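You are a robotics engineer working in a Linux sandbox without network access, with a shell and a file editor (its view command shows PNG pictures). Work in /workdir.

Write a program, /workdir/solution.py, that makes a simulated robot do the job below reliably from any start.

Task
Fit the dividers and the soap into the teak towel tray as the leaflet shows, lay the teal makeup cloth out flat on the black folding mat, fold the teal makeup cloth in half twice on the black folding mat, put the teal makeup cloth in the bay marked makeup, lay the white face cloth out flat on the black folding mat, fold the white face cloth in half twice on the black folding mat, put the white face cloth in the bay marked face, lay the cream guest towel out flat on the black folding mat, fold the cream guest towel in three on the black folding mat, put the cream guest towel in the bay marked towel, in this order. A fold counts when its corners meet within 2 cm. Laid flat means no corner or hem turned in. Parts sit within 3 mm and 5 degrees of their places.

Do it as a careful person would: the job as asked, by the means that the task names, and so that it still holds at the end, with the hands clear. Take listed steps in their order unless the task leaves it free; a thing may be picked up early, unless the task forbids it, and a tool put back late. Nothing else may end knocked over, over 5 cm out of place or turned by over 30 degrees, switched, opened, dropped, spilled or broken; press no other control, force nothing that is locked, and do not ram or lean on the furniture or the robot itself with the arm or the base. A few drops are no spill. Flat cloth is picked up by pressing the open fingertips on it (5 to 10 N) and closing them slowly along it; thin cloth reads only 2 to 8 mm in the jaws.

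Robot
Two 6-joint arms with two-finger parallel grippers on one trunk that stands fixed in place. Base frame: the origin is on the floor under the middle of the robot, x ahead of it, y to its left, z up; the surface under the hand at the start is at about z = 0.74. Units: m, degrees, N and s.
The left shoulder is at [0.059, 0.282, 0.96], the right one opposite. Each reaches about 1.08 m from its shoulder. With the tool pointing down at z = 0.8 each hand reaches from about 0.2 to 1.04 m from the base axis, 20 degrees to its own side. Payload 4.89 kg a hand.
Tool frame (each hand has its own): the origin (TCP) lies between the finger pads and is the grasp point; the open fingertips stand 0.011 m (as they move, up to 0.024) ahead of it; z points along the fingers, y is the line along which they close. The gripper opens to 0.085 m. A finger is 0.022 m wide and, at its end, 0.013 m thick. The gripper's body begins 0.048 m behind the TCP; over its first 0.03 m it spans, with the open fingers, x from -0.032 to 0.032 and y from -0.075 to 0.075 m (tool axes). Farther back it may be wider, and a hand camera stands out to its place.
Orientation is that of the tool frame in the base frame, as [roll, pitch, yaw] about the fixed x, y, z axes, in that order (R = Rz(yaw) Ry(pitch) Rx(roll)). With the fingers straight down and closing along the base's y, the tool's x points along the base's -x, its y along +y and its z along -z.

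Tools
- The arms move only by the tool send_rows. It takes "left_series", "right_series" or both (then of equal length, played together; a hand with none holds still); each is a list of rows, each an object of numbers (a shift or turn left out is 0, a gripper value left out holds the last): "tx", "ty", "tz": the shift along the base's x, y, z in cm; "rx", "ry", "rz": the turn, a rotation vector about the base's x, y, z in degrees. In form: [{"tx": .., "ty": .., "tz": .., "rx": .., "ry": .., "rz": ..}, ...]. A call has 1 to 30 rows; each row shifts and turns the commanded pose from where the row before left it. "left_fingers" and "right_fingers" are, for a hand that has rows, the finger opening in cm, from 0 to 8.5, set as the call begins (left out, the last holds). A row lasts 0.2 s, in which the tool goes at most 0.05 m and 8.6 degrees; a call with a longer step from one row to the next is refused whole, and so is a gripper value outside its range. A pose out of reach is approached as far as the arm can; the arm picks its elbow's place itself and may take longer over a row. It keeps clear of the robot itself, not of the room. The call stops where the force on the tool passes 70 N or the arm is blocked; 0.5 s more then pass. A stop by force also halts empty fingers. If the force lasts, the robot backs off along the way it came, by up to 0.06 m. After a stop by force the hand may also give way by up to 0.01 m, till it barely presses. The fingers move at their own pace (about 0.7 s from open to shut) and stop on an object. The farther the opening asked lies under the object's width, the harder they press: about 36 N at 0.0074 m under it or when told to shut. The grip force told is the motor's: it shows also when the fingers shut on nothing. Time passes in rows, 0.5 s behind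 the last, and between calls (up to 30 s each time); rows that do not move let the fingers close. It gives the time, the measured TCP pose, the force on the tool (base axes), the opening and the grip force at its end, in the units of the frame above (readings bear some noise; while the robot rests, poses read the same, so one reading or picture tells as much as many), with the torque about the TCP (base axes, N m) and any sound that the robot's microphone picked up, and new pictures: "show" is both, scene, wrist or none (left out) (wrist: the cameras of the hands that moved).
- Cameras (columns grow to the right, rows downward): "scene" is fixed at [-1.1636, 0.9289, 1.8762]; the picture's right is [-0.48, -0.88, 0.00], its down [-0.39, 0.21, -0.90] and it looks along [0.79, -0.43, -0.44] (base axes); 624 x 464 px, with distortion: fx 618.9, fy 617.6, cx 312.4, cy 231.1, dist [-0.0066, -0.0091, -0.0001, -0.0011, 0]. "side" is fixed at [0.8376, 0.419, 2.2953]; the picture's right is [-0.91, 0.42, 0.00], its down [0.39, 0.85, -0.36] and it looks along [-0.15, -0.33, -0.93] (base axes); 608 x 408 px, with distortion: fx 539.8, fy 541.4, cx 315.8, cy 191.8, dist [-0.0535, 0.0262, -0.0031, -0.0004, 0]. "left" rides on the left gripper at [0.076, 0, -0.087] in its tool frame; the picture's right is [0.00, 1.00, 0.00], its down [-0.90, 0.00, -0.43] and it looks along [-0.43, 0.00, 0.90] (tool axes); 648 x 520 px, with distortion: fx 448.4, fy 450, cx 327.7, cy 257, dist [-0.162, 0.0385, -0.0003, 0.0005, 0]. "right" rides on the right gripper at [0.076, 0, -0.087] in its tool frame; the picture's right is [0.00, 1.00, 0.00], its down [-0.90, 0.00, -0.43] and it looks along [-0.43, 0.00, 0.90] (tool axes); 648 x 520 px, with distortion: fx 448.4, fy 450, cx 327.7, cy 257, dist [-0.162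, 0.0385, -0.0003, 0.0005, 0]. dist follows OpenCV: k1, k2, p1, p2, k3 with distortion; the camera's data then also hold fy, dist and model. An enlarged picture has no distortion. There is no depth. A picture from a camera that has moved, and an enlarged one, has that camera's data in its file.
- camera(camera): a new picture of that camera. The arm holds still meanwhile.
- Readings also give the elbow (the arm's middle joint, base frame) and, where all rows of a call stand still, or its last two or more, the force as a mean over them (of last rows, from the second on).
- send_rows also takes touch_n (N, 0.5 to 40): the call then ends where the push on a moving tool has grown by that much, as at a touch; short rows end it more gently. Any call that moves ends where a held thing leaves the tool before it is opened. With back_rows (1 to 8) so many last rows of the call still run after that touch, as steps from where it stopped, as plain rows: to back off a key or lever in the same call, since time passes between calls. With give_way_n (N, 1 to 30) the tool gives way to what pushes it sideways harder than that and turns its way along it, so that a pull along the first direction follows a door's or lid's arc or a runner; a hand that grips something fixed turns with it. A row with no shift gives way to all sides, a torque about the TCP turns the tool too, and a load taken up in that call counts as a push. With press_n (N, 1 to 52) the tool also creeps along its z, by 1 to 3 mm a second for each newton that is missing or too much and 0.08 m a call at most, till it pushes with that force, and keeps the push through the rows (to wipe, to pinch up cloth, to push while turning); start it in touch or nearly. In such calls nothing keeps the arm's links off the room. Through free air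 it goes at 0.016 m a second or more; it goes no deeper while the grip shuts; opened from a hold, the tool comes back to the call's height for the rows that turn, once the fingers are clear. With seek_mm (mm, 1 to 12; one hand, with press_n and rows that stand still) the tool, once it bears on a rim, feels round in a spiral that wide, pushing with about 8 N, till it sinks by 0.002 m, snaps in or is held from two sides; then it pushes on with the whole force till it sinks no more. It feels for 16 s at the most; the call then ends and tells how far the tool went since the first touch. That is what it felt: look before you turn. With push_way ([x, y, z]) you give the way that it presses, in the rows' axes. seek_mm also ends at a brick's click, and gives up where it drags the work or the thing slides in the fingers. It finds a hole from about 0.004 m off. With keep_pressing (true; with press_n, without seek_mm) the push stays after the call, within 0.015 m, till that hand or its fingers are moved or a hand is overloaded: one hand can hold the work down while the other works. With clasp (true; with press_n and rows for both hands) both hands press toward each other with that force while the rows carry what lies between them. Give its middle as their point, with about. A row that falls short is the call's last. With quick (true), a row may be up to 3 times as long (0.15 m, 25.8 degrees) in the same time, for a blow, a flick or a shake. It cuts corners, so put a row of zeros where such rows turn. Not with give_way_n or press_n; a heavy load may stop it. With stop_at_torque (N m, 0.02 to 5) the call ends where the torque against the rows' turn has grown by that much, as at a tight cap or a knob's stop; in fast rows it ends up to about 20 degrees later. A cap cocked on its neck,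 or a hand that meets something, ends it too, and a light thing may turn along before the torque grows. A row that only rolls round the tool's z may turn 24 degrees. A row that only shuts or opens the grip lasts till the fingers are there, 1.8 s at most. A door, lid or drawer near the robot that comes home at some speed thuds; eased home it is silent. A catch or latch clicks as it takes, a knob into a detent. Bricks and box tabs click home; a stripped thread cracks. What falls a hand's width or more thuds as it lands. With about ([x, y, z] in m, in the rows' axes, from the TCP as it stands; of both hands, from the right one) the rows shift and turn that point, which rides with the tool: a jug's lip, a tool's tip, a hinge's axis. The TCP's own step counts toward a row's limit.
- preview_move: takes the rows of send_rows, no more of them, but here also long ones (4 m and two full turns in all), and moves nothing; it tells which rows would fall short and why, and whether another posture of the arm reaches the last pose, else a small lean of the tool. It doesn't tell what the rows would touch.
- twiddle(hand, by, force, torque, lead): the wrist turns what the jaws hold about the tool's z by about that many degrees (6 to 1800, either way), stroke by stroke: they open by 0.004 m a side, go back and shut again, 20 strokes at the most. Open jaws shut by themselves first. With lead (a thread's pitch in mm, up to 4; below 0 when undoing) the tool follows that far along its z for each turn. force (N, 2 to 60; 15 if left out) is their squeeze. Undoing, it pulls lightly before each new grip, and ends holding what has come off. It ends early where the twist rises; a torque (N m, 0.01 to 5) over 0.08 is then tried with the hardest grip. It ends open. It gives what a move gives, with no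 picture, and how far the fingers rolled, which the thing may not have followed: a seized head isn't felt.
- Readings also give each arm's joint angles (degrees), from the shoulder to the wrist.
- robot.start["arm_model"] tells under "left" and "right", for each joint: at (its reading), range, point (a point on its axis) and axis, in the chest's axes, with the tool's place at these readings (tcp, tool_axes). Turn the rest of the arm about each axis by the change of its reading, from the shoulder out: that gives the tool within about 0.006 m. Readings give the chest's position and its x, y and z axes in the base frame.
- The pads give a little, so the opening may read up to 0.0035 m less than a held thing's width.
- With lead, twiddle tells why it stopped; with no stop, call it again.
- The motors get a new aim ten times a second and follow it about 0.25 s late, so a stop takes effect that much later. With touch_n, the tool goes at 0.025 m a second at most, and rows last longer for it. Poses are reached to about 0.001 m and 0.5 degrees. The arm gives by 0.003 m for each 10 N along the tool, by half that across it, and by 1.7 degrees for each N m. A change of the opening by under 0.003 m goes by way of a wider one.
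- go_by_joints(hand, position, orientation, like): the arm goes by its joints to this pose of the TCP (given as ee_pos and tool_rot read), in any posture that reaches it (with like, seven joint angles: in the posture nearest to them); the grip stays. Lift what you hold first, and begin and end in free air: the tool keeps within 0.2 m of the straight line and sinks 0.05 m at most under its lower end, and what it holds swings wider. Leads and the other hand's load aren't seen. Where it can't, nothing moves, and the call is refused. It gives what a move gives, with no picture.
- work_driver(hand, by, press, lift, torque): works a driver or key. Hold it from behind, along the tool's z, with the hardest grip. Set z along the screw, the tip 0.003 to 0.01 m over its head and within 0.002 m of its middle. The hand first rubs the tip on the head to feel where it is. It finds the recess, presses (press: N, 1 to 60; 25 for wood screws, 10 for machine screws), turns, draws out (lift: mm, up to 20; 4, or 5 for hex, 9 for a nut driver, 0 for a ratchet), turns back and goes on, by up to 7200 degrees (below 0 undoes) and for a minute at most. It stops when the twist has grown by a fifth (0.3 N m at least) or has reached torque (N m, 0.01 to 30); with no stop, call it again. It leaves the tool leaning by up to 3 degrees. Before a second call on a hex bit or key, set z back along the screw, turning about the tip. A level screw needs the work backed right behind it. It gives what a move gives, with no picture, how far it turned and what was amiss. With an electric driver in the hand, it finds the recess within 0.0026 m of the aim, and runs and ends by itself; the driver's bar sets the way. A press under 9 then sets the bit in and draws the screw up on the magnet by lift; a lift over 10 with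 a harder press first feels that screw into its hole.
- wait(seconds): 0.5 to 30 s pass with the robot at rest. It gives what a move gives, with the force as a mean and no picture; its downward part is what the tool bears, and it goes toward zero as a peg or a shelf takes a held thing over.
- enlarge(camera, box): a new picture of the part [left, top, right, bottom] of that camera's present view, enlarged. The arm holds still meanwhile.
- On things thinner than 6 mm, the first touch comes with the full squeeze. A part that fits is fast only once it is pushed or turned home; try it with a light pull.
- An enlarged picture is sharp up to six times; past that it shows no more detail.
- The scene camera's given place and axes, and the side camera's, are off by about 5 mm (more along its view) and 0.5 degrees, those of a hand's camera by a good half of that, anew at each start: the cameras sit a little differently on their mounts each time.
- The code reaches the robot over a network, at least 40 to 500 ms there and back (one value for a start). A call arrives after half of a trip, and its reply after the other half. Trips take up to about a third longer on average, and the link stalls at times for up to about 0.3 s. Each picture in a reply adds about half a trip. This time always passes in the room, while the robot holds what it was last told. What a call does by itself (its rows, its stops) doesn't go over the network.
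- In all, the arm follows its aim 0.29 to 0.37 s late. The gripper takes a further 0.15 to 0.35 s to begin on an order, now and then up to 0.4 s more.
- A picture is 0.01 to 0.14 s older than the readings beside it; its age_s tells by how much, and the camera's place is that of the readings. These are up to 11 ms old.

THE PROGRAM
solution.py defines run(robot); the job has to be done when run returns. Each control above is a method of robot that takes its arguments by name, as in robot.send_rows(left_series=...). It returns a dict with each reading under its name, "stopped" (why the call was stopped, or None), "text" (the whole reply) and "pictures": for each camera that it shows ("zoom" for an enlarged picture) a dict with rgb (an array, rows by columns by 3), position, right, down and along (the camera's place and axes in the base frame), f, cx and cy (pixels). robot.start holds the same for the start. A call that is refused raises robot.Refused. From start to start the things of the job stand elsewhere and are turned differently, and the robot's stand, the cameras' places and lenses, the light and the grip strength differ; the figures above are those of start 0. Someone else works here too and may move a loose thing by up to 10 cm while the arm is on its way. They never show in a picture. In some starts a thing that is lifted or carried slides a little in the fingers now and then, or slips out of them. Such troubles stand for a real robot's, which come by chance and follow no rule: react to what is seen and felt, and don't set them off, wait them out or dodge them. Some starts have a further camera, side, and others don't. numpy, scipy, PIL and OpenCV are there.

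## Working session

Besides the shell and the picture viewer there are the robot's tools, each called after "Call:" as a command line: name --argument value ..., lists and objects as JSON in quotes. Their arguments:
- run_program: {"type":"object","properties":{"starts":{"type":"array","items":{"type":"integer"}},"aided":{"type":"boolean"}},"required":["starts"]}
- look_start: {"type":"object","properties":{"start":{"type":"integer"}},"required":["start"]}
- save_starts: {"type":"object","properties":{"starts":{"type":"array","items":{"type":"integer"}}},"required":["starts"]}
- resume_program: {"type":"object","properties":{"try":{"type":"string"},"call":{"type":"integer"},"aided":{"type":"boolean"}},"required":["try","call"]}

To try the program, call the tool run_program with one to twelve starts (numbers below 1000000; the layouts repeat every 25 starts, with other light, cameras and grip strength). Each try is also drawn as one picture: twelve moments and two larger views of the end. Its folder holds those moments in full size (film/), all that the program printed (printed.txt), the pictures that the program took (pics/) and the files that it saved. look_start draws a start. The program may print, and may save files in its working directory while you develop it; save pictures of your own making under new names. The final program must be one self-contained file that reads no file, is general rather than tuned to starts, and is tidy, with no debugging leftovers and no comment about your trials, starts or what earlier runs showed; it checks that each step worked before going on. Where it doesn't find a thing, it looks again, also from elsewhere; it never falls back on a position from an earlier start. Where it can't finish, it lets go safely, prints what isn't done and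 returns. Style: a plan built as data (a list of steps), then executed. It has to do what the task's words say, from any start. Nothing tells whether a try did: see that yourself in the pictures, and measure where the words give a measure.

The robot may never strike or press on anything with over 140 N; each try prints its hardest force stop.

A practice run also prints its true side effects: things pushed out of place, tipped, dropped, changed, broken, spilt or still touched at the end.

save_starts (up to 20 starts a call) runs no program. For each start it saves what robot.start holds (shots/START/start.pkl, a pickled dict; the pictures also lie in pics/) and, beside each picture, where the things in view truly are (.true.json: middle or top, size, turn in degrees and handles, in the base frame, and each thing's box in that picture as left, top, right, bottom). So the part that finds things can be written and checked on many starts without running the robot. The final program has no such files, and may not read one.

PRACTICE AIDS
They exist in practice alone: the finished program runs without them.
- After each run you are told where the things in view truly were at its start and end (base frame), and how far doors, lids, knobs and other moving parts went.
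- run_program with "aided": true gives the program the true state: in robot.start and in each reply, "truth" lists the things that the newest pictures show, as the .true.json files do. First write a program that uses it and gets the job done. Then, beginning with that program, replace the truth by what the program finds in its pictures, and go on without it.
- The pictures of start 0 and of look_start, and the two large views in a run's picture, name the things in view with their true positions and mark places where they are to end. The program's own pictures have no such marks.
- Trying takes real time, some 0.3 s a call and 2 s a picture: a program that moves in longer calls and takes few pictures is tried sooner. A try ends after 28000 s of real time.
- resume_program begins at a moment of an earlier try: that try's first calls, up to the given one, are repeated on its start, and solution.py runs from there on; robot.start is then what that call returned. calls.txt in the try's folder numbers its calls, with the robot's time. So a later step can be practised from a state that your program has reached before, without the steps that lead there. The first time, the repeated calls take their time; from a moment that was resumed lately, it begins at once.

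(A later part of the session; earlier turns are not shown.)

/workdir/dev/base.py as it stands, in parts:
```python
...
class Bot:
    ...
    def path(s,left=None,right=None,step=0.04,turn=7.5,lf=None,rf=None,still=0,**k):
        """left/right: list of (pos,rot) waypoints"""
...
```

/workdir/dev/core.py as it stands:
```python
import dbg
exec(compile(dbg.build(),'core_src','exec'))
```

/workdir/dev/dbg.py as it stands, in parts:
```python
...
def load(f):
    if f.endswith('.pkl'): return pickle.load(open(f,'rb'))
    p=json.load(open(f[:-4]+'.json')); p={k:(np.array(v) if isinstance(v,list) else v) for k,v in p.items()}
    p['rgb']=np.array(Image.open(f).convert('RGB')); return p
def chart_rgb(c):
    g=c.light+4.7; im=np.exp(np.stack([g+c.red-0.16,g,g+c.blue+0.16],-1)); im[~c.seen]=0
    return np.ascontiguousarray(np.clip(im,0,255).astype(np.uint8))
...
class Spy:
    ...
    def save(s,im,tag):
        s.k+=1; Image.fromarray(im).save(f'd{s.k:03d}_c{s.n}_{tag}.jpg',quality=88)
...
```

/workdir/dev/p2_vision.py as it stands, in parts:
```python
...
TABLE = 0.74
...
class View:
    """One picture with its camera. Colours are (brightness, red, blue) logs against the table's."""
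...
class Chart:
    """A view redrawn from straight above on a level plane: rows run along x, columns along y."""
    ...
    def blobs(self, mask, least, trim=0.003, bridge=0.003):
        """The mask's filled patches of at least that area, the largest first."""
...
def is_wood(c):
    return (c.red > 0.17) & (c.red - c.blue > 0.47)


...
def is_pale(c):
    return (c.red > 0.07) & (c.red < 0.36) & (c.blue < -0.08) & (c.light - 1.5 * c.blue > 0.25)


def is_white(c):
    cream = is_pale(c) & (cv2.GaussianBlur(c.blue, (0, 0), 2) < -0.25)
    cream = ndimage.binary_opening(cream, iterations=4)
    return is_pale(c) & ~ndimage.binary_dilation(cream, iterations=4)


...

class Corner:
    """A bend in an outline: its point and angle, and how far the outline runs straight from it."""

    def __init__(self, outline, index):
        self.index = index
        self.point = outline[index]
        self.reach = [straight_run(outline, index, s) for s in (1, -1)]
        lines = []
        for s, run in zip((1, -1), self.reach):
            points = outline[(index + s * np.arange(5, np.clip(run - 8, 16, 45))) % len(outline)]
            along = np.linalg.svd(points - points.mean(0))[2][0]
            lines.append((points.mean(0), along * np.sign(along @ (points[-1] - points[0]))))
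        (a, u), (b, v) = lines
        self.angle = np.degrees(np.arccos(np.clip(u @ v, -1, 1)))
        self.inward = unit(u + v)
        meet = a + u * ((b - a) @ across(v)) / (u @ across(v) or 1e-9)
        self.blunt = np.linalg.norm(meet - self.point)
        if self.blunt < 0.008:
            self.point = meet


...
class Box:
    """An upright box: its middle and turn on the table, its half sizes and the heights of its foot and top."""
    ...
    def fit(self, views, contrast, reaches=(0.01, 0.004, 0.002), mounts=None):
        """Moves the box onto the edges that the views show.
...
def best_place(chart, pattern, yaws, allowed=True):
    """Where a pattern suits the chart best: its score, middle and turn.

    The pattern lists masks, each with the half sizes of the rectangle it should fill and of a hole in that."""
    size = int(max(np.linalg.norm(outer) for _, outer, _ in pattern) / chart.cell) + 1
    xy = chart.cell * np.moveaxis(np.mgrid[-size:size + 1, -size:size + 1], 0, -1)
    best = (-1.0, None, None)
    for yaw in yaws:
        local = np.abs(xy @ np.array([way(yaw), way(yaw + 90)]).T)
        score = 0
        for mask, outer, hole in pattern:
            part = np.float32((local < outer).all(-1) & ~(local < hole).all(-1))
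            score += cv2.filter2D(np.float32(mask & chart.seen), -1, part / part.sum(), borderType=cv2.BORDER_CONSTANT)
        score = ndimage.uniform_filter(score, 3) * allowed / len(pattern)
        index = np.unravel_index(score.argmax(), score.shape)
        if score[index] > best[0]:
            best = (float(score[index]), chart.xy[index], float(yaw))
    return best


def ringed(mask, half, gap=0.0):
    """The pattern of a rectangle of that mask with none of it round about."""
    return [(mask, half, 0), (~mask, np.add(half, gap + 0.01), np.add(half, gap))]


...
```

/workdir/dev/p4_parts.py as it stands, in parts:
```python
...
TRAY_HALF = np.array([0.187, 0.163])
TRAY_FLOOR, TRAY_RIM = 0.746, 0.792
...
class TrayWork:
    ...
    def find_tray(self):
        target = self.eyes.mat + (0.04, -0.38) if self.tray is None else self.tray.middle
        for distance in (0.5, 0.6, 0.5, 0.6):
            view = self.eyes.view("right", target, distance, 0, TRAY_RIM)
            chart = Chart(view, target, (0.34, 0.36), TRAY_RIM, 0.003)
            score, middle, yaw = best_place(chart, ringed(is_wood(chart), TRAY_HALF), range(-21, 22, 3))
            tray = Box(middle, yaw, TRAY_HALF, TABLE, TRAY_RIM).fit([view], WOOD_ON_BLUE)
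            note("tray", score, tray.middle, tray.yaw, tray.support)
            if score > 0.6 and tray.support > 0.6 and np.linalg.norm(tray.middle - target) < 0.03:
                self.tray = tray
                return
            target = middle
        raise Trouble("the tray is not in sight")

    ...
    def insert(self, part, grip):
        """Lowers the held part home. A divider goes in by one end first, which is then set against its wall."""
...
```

View /workdir/v/a.png

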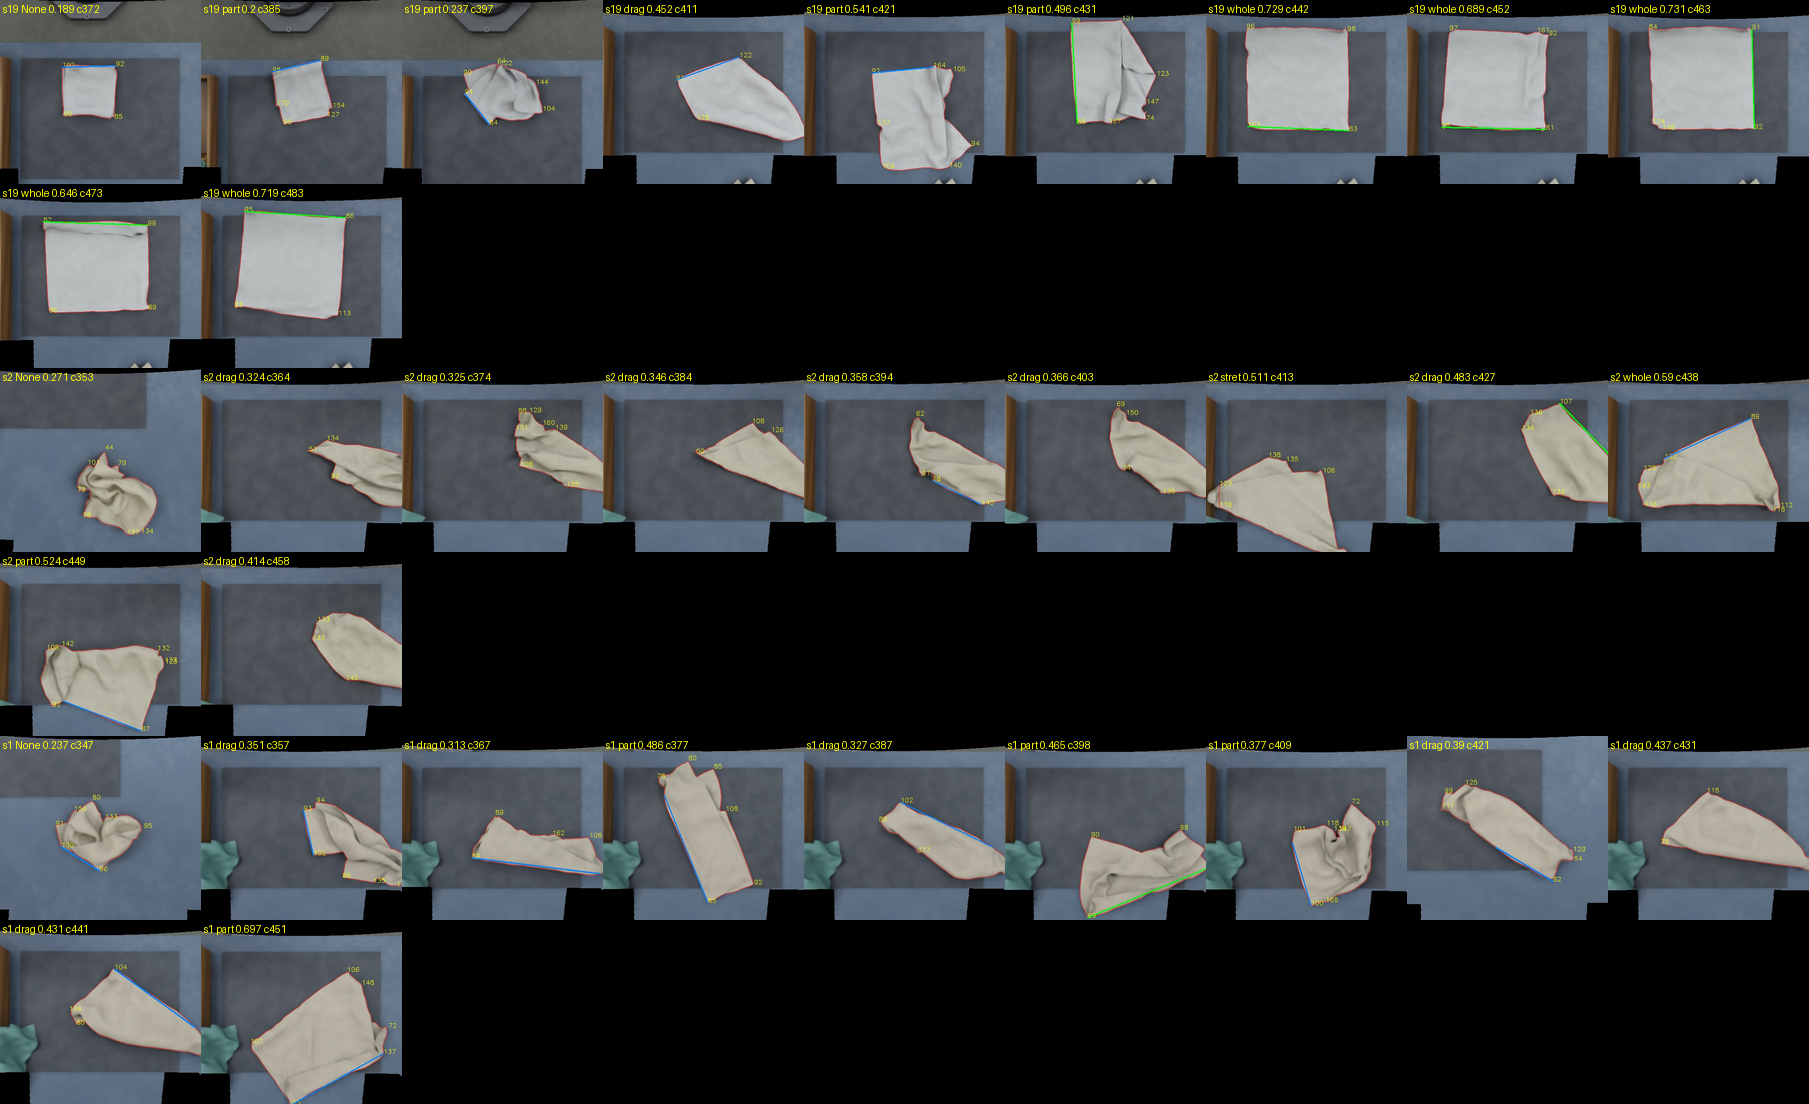

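```bash
cd /workdir; for s in 0 3 11; do grep -m1 -B5 'TROUBLE fold_twice' runs/017_start$s/log.txt | cut -c1-420; grep -m1 '^# middle' runs/017_start$s/log.txt; done; cat /tmp/fk3.py; cat dev/fake.py
```

```text
145 t=291.6 (16) 12  L [0.6944,-0.115,0.9013] [-180,0,0] F[0.3,-0.8,-0.6] w0.002 g35.6 R [0.4955,-0.1146,0.9029] [-180,2,-180] F[0.4,-0.1,1.0] w0.0023 g35.7 
146 t=295.2 (23) 10  L [0.6929,0.0271,0.7771] [145,0,0] F[-0.3,-0.3,-0.5] w0.002 g35.6 R [0.4973,0.0282,0.7769] [-145,6,-178] F[-0.4,0.0,0.6] w0.0023 g35.9 
147 t=296.5 (6) 1 {'left_fingers': 2.0, 'right_fingers': 2.0} L [0.6929,0.0271,0.7772] [145,0,0] F[-0.4,-0.1,-0.2] w0.0203 g0.1 R [0.4973,0.0282,0.7769] [-145,6,-178] F[1.1,-0.8,-0.4] w0.0202 g0.1 
148 t=298.2 (5) 5  L [0.6935,0.0544,0.8468] [145,0,0] F[0.1,-0.1,0.7] w0.0203 g0.1 R [0.4932,0.0543,0.8453] [-145,6,-178] F[-0.3,0.7,0.0] w0.0202 g0.1 
149 t=299.6 (2) 22 {'right_fingers': 8.5} L [0.6736,0.1177,0.8479] [145,0,1] F[0.9,0.0,-0.1] w0.0203 g0.0 R [0.4676,-0.0331,0.8455] [-145,6,-178] F[0.0,0.7,-1.1] w0.0853 g0.0 
# TROUBLE fold_twice an arm fell short of its aim
# middle 1 {'right': 0, 'left': -180} [array([0., 0.]), array([2.   , 0.041])] [array([  0., -35.]), array([  6., -35.])]
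141 t=309.4 (15) 12  L [0.4949,0.1148,0.9016] [-180,0,180] F[1.0,-0.7,-0.6] w0.0019 g29.2 R [0.6927,0.1136,0.9011] [180,2,0] F[-0.4,-0.2,0.7] w0.0026 g28.2 
142 t=312.4 (16) 10  L [0.4988,-0.0285,0.7753] [145,5,178] F[0.0,0.6,-0.2] w0.0019 g28.9 R [0.6936,-0.0274,0.7749] [-146,1,1] F[-0.2,0.7,-0.9] w0.0026 g29.2 
143 t=313.9 (7) 1 {'left_fingers': 2.0, 'right_fingers': 2.0} L [0.4989,-0.0283,0.7752] [145,5,178] F[-0.2,0.0,-0.4] w0.0198 g0.1 R [0.6936,-0.0273,0.7749] [-146,1,1] F[-0.2,0.9,-0.7] w0.0205 g0.0 
144 t=315.9 (4) 5  L [0.4937,-0.0546,0.8465] [145,6,178] F[0.4,0.6,-0.1] w0.0198 g0.0 R [0.6913,-0.0514,0.8461] [-146,2,0] F[0.1,-0.8,-0.9] w0.0205 g0.0 
145 t=318.3 (3) 22 {'left_fingers': 8.5} L [0.4675,0.0326,0.8462] [145,6,178] F[-0.1,-0.7,-0.4] w0.0852 g0.1 R [0.673,-0.1144,0.8492] [-146,2,0] F[0.4,-0.2,0.0] w0.0205 g0.0 
# TROUBLE fold_twice an arm fell short of its aim
# middle 174 {'right': 0, 'left': -180} [array([0., 0.]), array([-1.99 ,  0.204])] [array([ 6., 35.]), array([-1.683, 33.92 ])]
126 t=262.4 (15) 12  L [0.5911,-0.1164,0.9027] [180,0,0] F[0.2,-0.8,-0.7] w0.0027 g8.8 R [0.3974,-0.1159,0.9038] [180,0,-180] F[0.2,0.2,-0.6] w0.0028 g4.4 
127 t=265.2 (16) 10  L [0.5949,0.0295,0.7775] [145,2,-1] F[0.3,-0.3,-0.6] w0.0027 g9.5 R [0.397,0.0294,0.7767] [-145,4,-179] F[-0.2,-0.7,-0.2] w0.0028 g4.2 
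128 t=266.9 (6) 1 {'left_fingers': 2.0, 'right_fingers': 2.0} L [0.5949,0.0293,0.7775] [145,2,-1] F[-0.2,-0.2,-0.6] w0.0196 g0.1 R [0.3971,0.0293,0.7769] [-145,4,-179] F[-0.1,0.3,0.0] w0.0196 g0.0 
129 t=268.7 (5) 5  L [0.5929,0.056,0.8471] [145,2,-1] F[0.1,0.1,-1.5] w0.0196 g0.1 R [0.3937,0.056,0.8461] [-145,4,-179] F[-0.3,0.0,-0.2] w0.0196 g0.0 
130 t=270.7 (2) 22 {'right_fingers': 8.5} L [0.5758,0.1099,0.846] [145,2,0] F[0.4,-0.2,0.6] w0.0196 g0.0 R [0.3678,-0.0326,0.8463] [-145,4,-179] F[0.2,0.1,0.4] w0.0852 g0.0 
# TROUBLE fold_twice an arm fell short of its aim
# middle 1 {'right': 0, 'left': -180} [array([0., 0.]), array([2.   , 0.024])] [array([ -2., -35.]), array([  4., -35.])]
import sys,os; sys.path[:0]=['/workdir/dev','/workdir']; os.environ['FAKE']=os.environ['NORIGID']='1'
import fake,solution,core,dbg,glob,numpy as np,truth,time
s=dbg.layout(); T=truth.things(s); m=np.array(T.get('black folding mat',{'top':[.545,.03]})['top'][:2])
def cal(e): e.mat=m
core.Eyes.calibrate=cal
def ft(t): t.tray=core.Box(m+(0.043,-0.38),0,core.TRAY_HALF,core.TABLE,core.TRAY_RIM)
core.TrayWork.find_tray=ft
rng=np.random.default_rng(s); cnt={}
def look(w,cloth,distance=0.5):
    k=cnt[cloth.name]=cnt.get(cloth.name,-1)+1
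    t=w.mat; half=cloth.size/2; yaw=rng.normal(0,3); off=rng.normal(0,0.006,2); tag=dbg.TAG[0]; side=1 if m[1]<0.03 else -1
    if k==0: t=m+{'t':(-0.04,0.33),'w':(0.17,0.39),'c':(0.27,0.13)}[cloth.name[0]]; half=np.array([0.08,0.06])
    elif k==1: half=np.array([0.07,0.1]); yaw=rng.uniform(0,90)
    elif k==2: half=np.array([0.125,0.06]); off=w.lane(0.03,0.07)-m
    elif k==3: half=half*0.95; off=w.lane(0.03,0.04)-m
    elif tag=='fold1': half=np.array([0.123,0.062]); off=w.lane(0.03,0.06)-m
    elif tag in('fold2','pick','fold3'):
        half,off=(np.array([0.123,0.055]),np.array([0,side*0.108])) if cloth is core.CREAM else (np.array([0.062,0.062]),w.lane(0.03,0.06)-m-0.06*core.X*w.crease[0]*(w.crease[0]>0))
    else: off=(w.lane(0.03,0.04)-m)*(0.3 if cloth is core.CREAM else 1)
    w.arms.travel({'left':core.lookout('left',t,distance),'right':w.eyes.parked('right')})
    c=core.Chart.__new__(core.Chart); c.cell=0.001; c.origin=t-(0.24,0.36); c.xy=c.origin+0.001*np.moveaxis(np.mgrid[:480,:720],0,-1); c.seen=np.ones((480,720),bool)
    return c.blobs(c.box(t+off,half,yaw),0.004)[0]
core.ClothWork.look=look
r=fake.Fake(s); o=r.send_rows; r.send_rows=lambda **k: dict(o(**k),stopped=None)
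t0=time.time(); solution.run(r); print(s,m,'noroute',open('log.txt').read().count('no route'),'t',r.s['time_s'],'cpu',round(time.time()-t0))
"""kinematic stand-in to catch Python errors before a real try"""
import pickle,numpy as np,glob,dbg,json
from scipy.spatial.transform import Rotation as R
class Fake:
    class Refused(Exception): pass
    def __init__(s,st,pics=()):
        s.start=pickle.load(open(f'/workdir/shots/{st}/start.pkl','rb')); s.s={k:v for k,v in s.start.items() if k!='pictures'}
        s.start['truth']=[t for f in glob.glob(f'/workdir/shots/{st}/pics/*.true.json') for t in json.load(open(f))['things']]
        s.pics=list(pics); s.i=0; s.s['text']=''
    def send_rows(s,**k):
        for h in('left','right'):
            rows=k.get(h+'_series',[]); assert len(rows)<=30
            p=np.array(s.s[h+'_ee_pos']); Q=R.from_euler('xyz',s.s[h+'_tool_rot'],degrees=True)
            for r in rows:
                t=np.array([r['tx'],r['ty'],r['tz']])/100; w=np.array([r['rx'],r['ry'],r['rz']])
                assert np.linalg.norm(t)<=0.05*(3 if k.get('quick') else 1) and np.linalg.norm(w)<=8.6*(3 if k.get('quick') else 1),(t,w)
                p=p+t; Q=R.from_rotvec(w,degrees=True)*Q
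            if h+'_fingers' in k: assert rows; s.s[h+'_grip_width']=max(k[h+'_fingers']/100,0.002)
            s.s[h+'_ee_pos']=p.round(4).tolist(); s.s[h+'_tool_rot']=Q.as_euler('xyz',degrees=True).tolist()
        s.s['time_s']=round(s.s['time_s']+0.8+0.2*len(k.get('left_series',k.get('right_series'))),1)
        return dict(s.s,stopped='as much as was asked' if 'touch_n' in k else None)
    def camera(s,camera):
        p=dbg.load(s.pics[s.i%len(s.pics)]); s.i+=1
        return dict(pictures={camera:p},stopped=None,text='')
```

```bash
cd /workdir; for s in 0 3 14 11; do echo s$s; grep '^# tray' runs/017_start$s/log.txt | cut -c1-100 | tail -5; done; grep -h '^# pinched' runs/017_start*/log.txt | grep -oE "\('[a-z]+', [0-9.]+, [0-9.]+" | awk -F, '{w=int($2*1000); n[w]++; if ($3<15) l[w]++} END{for(k in n) print k,n[k],l[k]+0}' | sort -n; grep -h '^# calibrated' runs/017_start*/log.txt | cut -c1-70
```

```text
s0
# tray 0.7555716037750244 [ 0.637 -0.446] 2.455348765816351 0.5129310344827587
# tray 0.6562036275863647 [ 0.625 -0.429] 3.0496277389285753 0.49122807017543857
# tray 0.7353542447090149 [ 0.622 -0.429] 3.0722530154568477 0.3793103448275862
# tray 0.6952389478683472 [ 0.625 -0.429] 2.9982920325658653 0.37168141592920356
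# tray 0.7312690019607544 [ 0.622 -0.429] 3.0286647964383664 0.38362068965517243
s3
# tray 0.7808387279510498 [ 0.648 -0.347] -0.9876492135456829 0.8526785714285714
# tray 0.6718930602073669 [ 0.674 -0.352] 0.9902325143105462 0.4798206278026906
# tray 0.7115082740783691 [ 0.658 -0.353] 0.9961421173682993 0.4956896551724138
# tray 0.6676530838012695 [ 0.674 -0.353] 0.9946559328495292 0.518348623853211
# tray 0.7048453092575073 [ 0.672 -0.353] 0.9884717074680639 0.4870689655172414
s14
# tray 0.7416732311248779 [ 0.735 -0.548] 0.19604257621672105 0.8932584269662921
# tray 0.718803882598877 [ 0.803 -0.548] 0.2395982612230761 0.42290748898678415
# tray 0.7557711601257324 [ 0.795 -0.548] 0.174850586817985 0.4396551724137931
# tray 0.7174632549285889 [ 0.803 -0.548] 0.19977675780643697 0.40086206896551724
# tray 0.7488738894462585 [ 0.802 -0.548] 0.21094033956709646 0.41810344827586204
s11
# tray 0.7504734396934509 [ 0.532 -0.448] 2.0162624499208675 0.47413793103448276
# tray 0.705892026424408 [ 0.544 -0.448] 2.020498984749219 0.49065420560747663
# tray 0.7504968643188477 [ 0.531 -0.448] 1.9888438682892027 0.4698275862068966
# tray 0.7027997374534607 [ 0.539 -0.448] 1.9941724871084658 0.4533333333333333
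# tray 0.7501060366630554 [ 0.535 -0.448] 1.9934906691663485 0.47413793103448276
0 23 0
1 86 1
2 353 38
3 75 31
4 17 6
5 8 5
6 7 0
7 5 0
8 5 1
9 1 0
10 6 0
11 1 0
# calibrated [ 0.596 -0.07 ] -0.00018203919045401077 0.953321364452423
# calibrated [0.646 0.278] 0.025680865578681437 0.884377758164166 0.17
# calibrated [ 0.495 -0.07 ] 0.11148585561244852 0.9126126126126126 0.
# calibrated [ 0.695 -0.17 ] 0.06751024598098601 0.964349376114082 0.1
# calibrated [ 0.644 -0.12 ] -0.27318799184660786 0.9302325581395349 0
# calibrated [0.646 0.08 ] -0.12299428990736468 0.9740143369175627 0.2
# calibrated [ 0.646 -0.22 ] -0.027889156419614713 0.8754448398576512 
# calibrated [0.595 0.03 ] -0.02077864915807432 0.9722222222222222 0.1
# calibrated [ 0.646 -0.07 ] -0.0551587716533794 0.9768477292965272 0.
# calibrated [0.645 0.03 ] 0.11513136380727161 0.97224709042077 0.1735
# calibrated [ 0.545 -0.021] 0.055089137245019314 0.9865591397849462 0
# calibrated [0.645 0.08 ] 0.13391678052081915 0.9412811387900356 0.16
```

```bash
cd /workdir/dev; python - <<'EOF'
import re
s=open('p4_parts.py').read()
s=s.replace("""            score, middle, yaw = best_place(chart, ringed(is_wood(chart), TRAY_HALF), range(-21, 22, 3))
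""","""            wood = is_wood(chart)
            rim = [(wood, TRAY_HALF, TRAY_HALF - 0.009), (~wood, TRAY_HALF + 0.012, TRAY_HALF + 0.002)]
            score, middle, yaw = best_place(chart, rim, range(-21, 22, 2))
""")
open('p4_parts.py','w').write(s)
s=open('p2_vision.py').read()
a=s.index('def is_white(c):'); b=s.index('class Corner:')
s=s[:a]+'''def yellowish(c, margin):
    core = ndimage.binary_opening(is_pale(c) & (cv2.GaussianBlur(c.blue, (0, 0), 2) < -0.25), iterations=4)
    return ndimage.binary_dilation(core, iterations=margin)


def is_white(c):
    return is_pale(c) & ~yellowish(c, 4)


def is_cream(c):
    return is_pale(c) & (c.blue > -0.6) & yellowish(c, 14)


'''+s[b:]
open('p2_vision.py','w').write(s)
EOF
cat > /tmp/t1.py <<'EOF'
import sys,glob,re; sys.path.insert(0,'/workdir/dev')
import core,dbg,numpy as np
from core import *
for d in sorted(glob.glob('/workdir/runs/017_start*')):
    n=0; out=[]; cr=[]; cur=None
    for l in open(d+'/log.txt'):
        w=l.split()
        if w and w[0].isdigit(): n=int(w[0])
        elif l.startswith('# CLOTH'): cur=w[2]
        elif l.startswith('# tray') and cur:
            f=glob.glob(d+f'/pics/{n:03d}_right.png')
            if not f: continue
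            v=View(dbg.load(f[0])); t=np.array([float(x) for x in re.search(r'\[(.*?)\]',l).group(1).split()])
            c=Chart(v,t,(0.34,0.36),TRAY_RIM,0.003); wood=is_wood(c)
            sc,m,y=best_place(c,[(wood,TRAY_HALF,TRAY_HALF-0.009),(~wood,TRAY_HALF+0.012,TRAY_HALF+0.002)],range(-21,22,2))
            b=Box(m,y,TRAY_HALF,TABLE,TRAY_RIM).fit([v],WOOD_ON_BLUE); out.append(f'{sc:.2f}/{b.support:.2f}')
        elif l.startswith('# STATE') and cur in('cream','white') and float(w[3])>0.93:
            f=glob.glob(d+f'/pics/{n:03d}_*t.png')
            if not f: continue
            v=View(dbg.load(f[0])); t=v.place[:2]; c=Chart(v,t,(0.3,0.36),MAT); b=c.blobs(is_pale(c),0.03)[0]
            cr.append(cur[0]+str(np.round(np.quantile(c.blue[b.mask],[0.02,0.5,0.98]),2)))
    print(d[-7:],*out[:6],'|',cr[0] if cr else '',cr[-1] if cr else '')
EOF
ls /workdir/runs/017_start0/pics | sed -n '20,26p'; python /tmp/t1.py
```

```text
015_right.png
017_right.json
017_right.png
020_right.json
020_right.png
022_right.json
022_right.png
_start0 |  
_start1 |  
start11 0.41/0.09 |  
start14 0.50/0.20 |  
start15 |  
start19 | w[-0.17 -0.16 -0.14] w[-0.17 -0.16 -0.14]
_start2 |  
_start3 |  Traceback (most recent call last):
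  File "/tmp/t1.py", line 20, in <module>
    v=View(dbg.load(f[0])); t=v.place[:2]; c=Chart(v,t,(0.3,0.36),MAT); b=c.blobs(is_pale(c),0.03)[0]
                                                                          ~~~~~~~~~~~~~~~~~~~~~~~~^^^
IndexError: list index out of range
```

```bash
cd /workdir; head -12 runs/017_start0/log.txt | cut -c1-100; head -8 runs/017_start0/calls.txt | cut -c1-120;  ls runs/017_start0/pics | grep png | head -12 | tr '\n' ' '; grep -n camera runs/017_start0/log.txt | sed -n '1,8p;50,54p' | cut -c1-60; ls runs/017_start0/pics | grep png | sed -n '55,62p' | tr '\n' ' '
```

```text
1 t=2.4 (2) 8 {'left_fingers': 8.5} L [0.5746,0.0215,1.2581] [-177,-11,180] F[-0.1,-0.5,0.3] w0.0851
2 camera {'camera': 'left'}
# mat 0.9668468236923218 [ 0.589 -0.073] 0.0
3 t=6.8 (4) 11 {'right_fingers': 8.5} L [0.4005,0.4228,1.0432] [180,0,120] F[-0.1,-0.8,-0.4] w0.0851
4 camera {'camera': 'right'}
# mat 0.9731464982032776 [ 0.59  -0.068] 0.0
5 t=11.6 (4) 13 {'left_fingers': 8.5} L [0.6017,-0.1297,1.1185] [-180,-14,-145] F[0.3,-0.2,1.1] w0.0
6 camera {'camera': 'left'}
7 t=14.9 (3) 7 {'left_fingers': 8.5} L [0.6112,0.0478,1.0362] [180,-14,165] F[-0.3,0.0,-0.3] w0.0851
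8 camera {'camera': 'left'}
9 t=18.3 (3) 11 {'left_fingers': 8.5} L [0.5487,0.0213,1.095] [180,-15,80] F[-0.1,-1.1,-0.6] w0.0851
10 camera {'camera': 'left'}
1 2.4 s send_rows
2 2.5 s camera
3 6.8 s send_rows
4 6.9 s camera
5 11.6 s send_rows
6 11.7 s camera
7 14.9 s send_rows
8 15.0 s camera
000_left.png 000_right.png 000_scene.png 000_side.png 002_left.png 005_right.png 007_left.png 010_left.png 012_left.png 015_right.png 017_right.png 020_right.png 2:2 camera {'camera': 'left'}
5:4 camera {'camera': 'right'}
8:6 camera {'camera': 'left'}
10:8 camera {'camera': 'left'}
12:10 camera {'camera': 'left'}
14:12 camera {'camera': 'right'}
16:14 camera {'camera': 'right'}
18:16 camera {'camera': 'right'}
419:316 camera {'camera': 'right'}
422:318 camera {'camera': 'right'}
425:320 camera {'camera': 'right'}
428:322 camera {'camera': 'right'}
436:327 camera {'camera': 'left'}
368_right.png 370_right.png 372_right.png 377_left.png 379_right.png 392_right.png 403_right.png 405_right.png 
```

```bash
cd /workdir; cat >> dev/dbg.py <<'EOF'
def picmap(d):
    import glob
    fs=[f for f in sorted(glob.glob(d+'/pics/*.png'),key=lambda f:int(os.path.basename(f).split('_')[0])) if f.endswith(('_left.png','_right.png')) and not os.path.basename(f).startswith('000')]
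    ns=[int(l.split()[0]) for l in open(d+'/log.txt') if len(l.split())>1 and l.split()[1]=='camera']
    return dict(zip(ns,fs))
EOF
sed -i "s|n=0; out=\[\]; cr=\[\]; cur=None|n=0; out=[]; cr=[]; cur=None; P=dbg.picmap(d)|; s|f=glob.glob(d+f'/pics/{n:03d}_right.png')|f=[P[n]]|; s|f=glob.glob(d+f'/pics/{n:03d}_\*t.png')|f=[P[n]]|" /tmp/t1.py; python /tmp/t1.py
```

```text
_start0 0.64/0.64 0.66/0.27 0.71/0.63 0.65/0.24 0.71/0.26 0.60/0.29 | w[-0.15 -0.15 -0.14] c[-0.29 -0.15 -0.14]
_start1 0.69/0.80 0.65/0.75 0.66/0.65 0.67/0.42 0.62/0.26 0.64/0.34 | w[-0.15 -0.15 -0.14] w[-0.15 -0.15 -0.14]
start11 0.69/0.64 0.66/0.25 0.73/0.63 0.65/0.25 0.75/0.62 0.66/0.26 | w[-0.17 -0.16 -0.15] w[-0.17 -0.16 -0.15]
start14 0.73/0.95 0.70/0.89 0.74/0.81 0.70/0.44 0.64/0.42 0.69/0.44 | w[-0.16 -0.16 -0.15] c[-0.27 -0.25 -0.23]
start15 0.74/0.86 0.65/0.51 0.80/0.95 0.83/0.85 | w[-0.17 -0.16 -0.15] c[-0.27 -0.26 -0.23]
start19 0.67/0.96 0.67/0.98 0.66/1.00 | w[-0.16 -0.16 -0.14] w[-0.16 -0.16 -0.15]
_start2 0.67/0.85 0.66/0.76 0.68/0.75 | w[-0.16 -0.16 -0.15] w[-0.16 -0.16 -0.15]
_start3 0.72/0.64 0.81/0.48 0.66/0.30 0.70/0.32 0.66/0.31 0.71/0.37 | w[-0.15 -0.14 -0.13] c[-0.25 -0.24 -0.21]
_start4 0.66/0.97 0.83/0.92 0.67/0.50 0.71/0.51 0.68/0.50 0.71/0.51 | w[-0.14 -0.13 -0.13] w[-0.14 -0.13 -0.13]
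_start6 0.71/0.67 0.67/0.30 0.71/0.78 0.66/0.28 0.77/0.85 | w[-0.16 -0.16 -0.15] w[-0.16 -0.16 -0.15]
_start7 0.64/0.64 0.65/0.64 0.67/0.64 | w[-0.14 -0.14 -0.13] c[-0.24 -0.23 -0.2 ]
_start9 0.66/0.38 0.65/0.39 0.75/0.92 0.64/0.40 0.72/0.50 0.65/0.43 | w[-0.15 -0.15 -0.14] w[-0.16 -0.15 -0.14]
```

```bash
cd /workdir; cat > /tmp/t2.py <<'EOF'
import sys,glob,re; sys.path.insert(0,'/workdir/dev')
import core,dbg,numpy as np
from PIL import Image
from core import *
ims=[]
for s in (7,3,14,19):
    d=f'/workdir/runs/017_start{s}'; P=dbg.picmap(d); n=0; last=None
    for l in open(d+'/log.txt'):
        w=l.split()
        if w and w[0].isdigit(): n=int(w[0])
        elif l.startswith('# tray'): last=(n,np.array([float(x) for x in re.search(r'\[(.*?)\]',l).group(1).split()]))
    v=View(dbg.load(P[last[0]])); c=Chart(v,last[1],(0.24,0.22),TRAY_RIM,0.001)
    im=dbg.chart_rgb(c); m=np.dstack([is_wood(c)*255,(c.red-c.blue>0.36)*255,0*c.red]).astype(np.uint8); ims.append(np.vstack([im,m]))
    print(np.round(c.red[240+60,40:75:2],2),np.round(c.blue[240+60,40:75:2],2))
Image.fromarray(np.hstack(ims)).save('/workdir/v/a.png')
EOF
python /tmp/t2.py
```

```text
[-0.01 -0.02 -0.01 -0.01 -0.01 -0.02 -0.01  0.02  0.15  0.28  0.33  0.35
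  0.39  0.49  0.54  0.55  0.54  0.55] [-0.   -0.   -0.   -0.   -0.    0.01  0.01 -0.01 -0.14 -0.32 -0.4  -0.42
 -0.55 -0.83 -0.92 -0.91 -0.86 -0.87]
[ 0.01  0.01  0.01  0.   -0.    0.    0.01  0.02  0.08  0.22  0.32  0.36
  0.37  0.43  0.53  0.57  0.56  0.57] [ 0.01  0.01  0.01  0.    0.    0.    0.   -0.01 -0.06 -0.23 -0.43 -0.54
 -0.58 -0.68 -0.88 -0.93 -0.87 -0.83]
[ 0.    0.    0.    0.01  0.   -0.    0.01  0.07  0.21  0.35  0.42  0.44
  0.48  0.56  0.61  0.61  0.61  0.61] [ 0.    0.    0.    0.01  0.01  0.   -0.   -0.04 -0.19 -0.43 -0.6  -0.65
 -0.72 -0.88 -0.98 -0.95 -0.91 -0.93]
[ 0.    0.   -0.   -0.    0.    0.01  0.    0.03  0.13  0.29  0.35  0.36
  0.4   0.55  0.61  0.61  0.59  0.59] [ 0.01  0.01  0.01  0.01  0.01  0.01  0.01  0.   -0.1  -0.32 -0.45 -0.48
 -0.56 -0.86 -0.99 -0.99 -0.96 -0.95]
```

View /workdir/v/a.png

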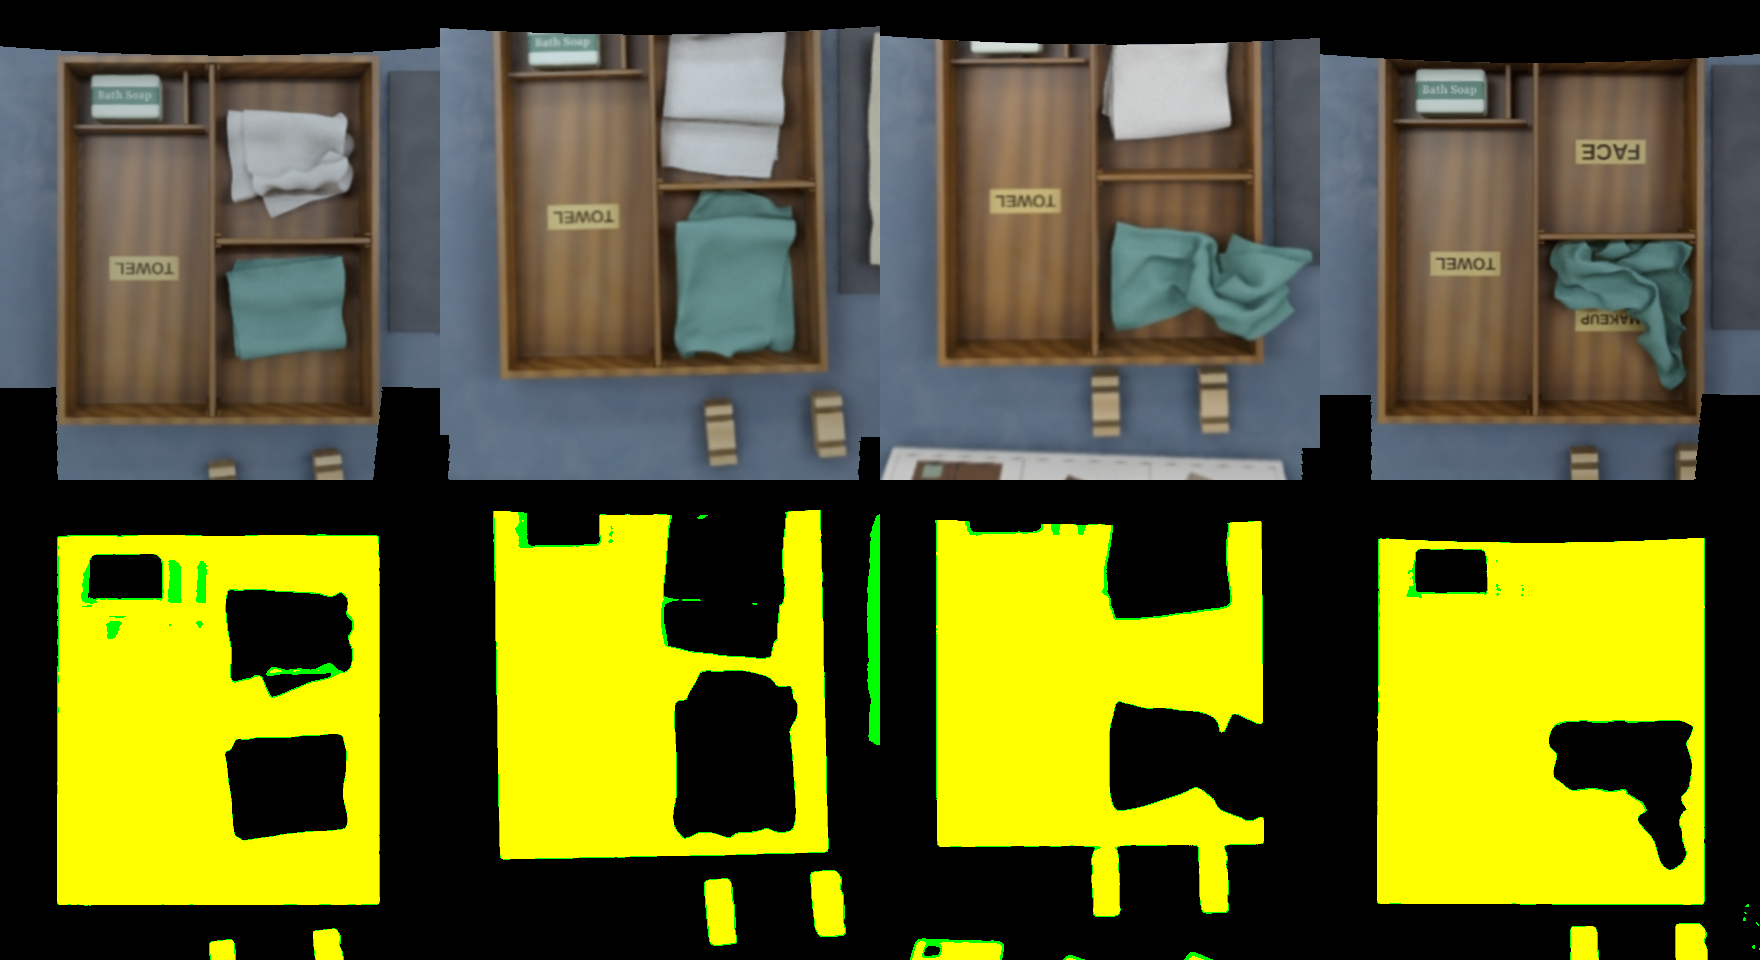

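```bash
cd /workdir/dev; python - <<'EOF'
s=open('p2_vision.py').read()
s=s.replace("""            score += cv2.filter2D(np.float32(mask & chart.seen), -1, part / part.sum(), borderType=cv2.BORDER_CONSTANT)
""","""            score += cv2.filter2D(np.where(chart.seen, mask, np.float32(0.5)), -1, part / part.sum(),
                                  borderType=cv2.BORDER_CONSTANT)
""")
s=s.replace("""    core = ndimage.binary_opening(is_pale(c) & (cv2.GaussianBlur(c.blue, (0, 0), 2) < -0.25), iterations=4)
""","""    core = ndimage.binary_opening(is_pale(c) & (cv2.GaussianBlur(c.blue, (0, 0), 2) < -0.205), iterations=7)
""").replace("return is_pale(c) & ~yellowish(c, 4)","return is_pale(c) & ~yellowish(c, 6)").replace("yellowish(c, 14)","yellowish(c, 25)")
open('p2_vision.py','w').write(s)
s=open('p4_parts.py').read()
s=s.replace("""        for distance in (0.5, 0.6, 0.5, 0.6):
            view = self.eyes.view("right", target, distance, 0, TRAY_RIM)""","""        for distance in (0.54, 0.6, 0.54, 0.6):
            view = self.eyes.view("right", target - (0.015, 0), distance, 0, TRAY_RIM)""")
open('p4_parts.py','w').write(s)
EOF
cat > /tmp/t3.py <<'EOF'
import sys,glob,re; sys.path.insert(0,'/workdir/dev')
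import core,dbg,numpy as np
from core import *
for d in sorted(glob.glob('/workdir/runs/017_start*')):
    n=0; out=[]; cr=[]; cur=None; P=dbg.picmap(d)
    for l in open(d+'/log.txt'):
        w=l.split()
        if w and w[0].isdigit(): n=int(w[0])
        elif l.startswith('# CLOTH'): cur=w[2]
        elif l.startswith('# calibrated'): M=np.array([float(x) for x in re.search(r'\[(.*?)\]',l).group(1).split()])
        elif l.startswith('# tray') and cur:
            v=View(dbg.load(P[n])); t=np.array([float(x) for x in re.search(r'\[(.*?)\]',l).group(1).split()])
            c=Chart(v,t,(0.34,0.36),TRAY_RIM,0.003); wood=is_wood(c)
            sc,m,y=best_place(c,[(wood,TRAY_HALF,TRAY_HALF-0.009),(~wood,TRAY_HALF+0.012,TRAY_HALF+0.002)],range(-21,22,2))
            b=Box(m,y,TRAY_HALF,TABLE,TRAY_RIM).fit([v],WOOD_ON_BLUE); out.append(f'{sc:.2f}/{b.support:.2f}')
        elif l.startswith('# STATE') and cur in('cream','white'):
            v=View(dbg.load(P[n])); t=M+np.array([float(x) for x in re.findall(r'\[(.*?)\]',l)[-1].split()])/1000; c=Chart(v,t,(0.24,0.3),MAT)
            bs=c.blobs(is_pale(c),0.005); b=min(bs,key=lambda b:np.linalg.norm(b.middle-t))
            own=c.blobs((is_white if cur=='white' else is_cream)(c)&b.mask,0.002)
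            cr.append(cur[0]+str(int(100*own[0].area/b.area) if own else 0))
    print(d[-7:],*out[:5],'|',*cr)
EOF
python /tmp/t3.py
```

```text
_start0 0.78/0.64 0.77/0.66 0.80/0.63 0.76/0.66 0.78/0.66 | w100 w100 w100 w75 w100 w100 w100 w100 w100 w100 w100 c0 c0 c26 c100 c100 c100 c100 c100 c100 c100 c100
_start1 0.80/0.80 0.75/0.75 0.76/0.65 0.74/0.85 0.72/0.67 | w100 w100 w100 w100 w100 c100 c100 c99 c100 c100 c100 c100 c100 c100 c100 c100
start11 0.81/0.64 0.78/0.66 0.82/0.63 0.78/0.65 0.83/0.62 | w100 w100 w100 w100 w100 c0 c0 c0 c0 c0 c0 c0 c0 c54 c0 c0
start14 0.82/0.95 0.79/0.89 0.81/0.81 0.75/0.91 0.74/0.90 | w100 w100 w100 w100 w100 c100 c100 c100 c100 c100 c100 c100 c100 c100 c100 c100
start15 0.82/0.86 0.79/1.00 0.86/0.95 0.87/0.85 | w100 w100 w100 w100 w100 w100 w100 c99 c100 c100 c100 c100 c100 c100 c100 c100
start19 0.80/0.96 0.80/0.98 0.80/1.00 | w100 w100 w100 w99 w100 w100 w100 w100 c0 c0 c0 c0 c0 c0 c0 c0 c0 c0 c0
_start2 0.80/0.85 0.78/0.76 0.78/0.75 | w100 w99 w100 w100 w100 w100 w100 w100 w100 c99 c100 c99 c100 c100 c99 c100 c100 c100 c100 c100
_start3 0.82/0.64 0.87/0.48 0.80/0.65 0.82/0.66 0.80/0.67 | w99 w100 w100 w100 c100 c100 c100 c100 c100 c100 c100 c100 c100 c100 c100
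_start4 0.79/0.97 0.86/0.92 0.79/0.99 0.79/1.00 0.78/1.00 | w100 w100 w100 w100 w100 w100 w100 c100 c99 c100 c100 c99 c100 c100 c99 c100 c100 c99
_start6 0.80/0.67 0.79/0.66 0.81/0.78 0.79/0.66 0.84/0.86 | w100 w100 w99 w100 w100 w100 w100 w100 w100 w100 w100
_start7 0.77/0.64 0.78/0.64 0.77/0.64 | w100 w100 w100 w100 w100 c100 c100 c100 c99 c100 c100 c100 c100 c100 c100
_start9 0.78/0.86 0.76/0.83 0.82/0.92 0.76/0.92 0.79/0.97 | w100 w100 w100 w100 w100 w100 c99 c100 c44 c32 c24 c24 c25 c100 c92 c89 c100
```

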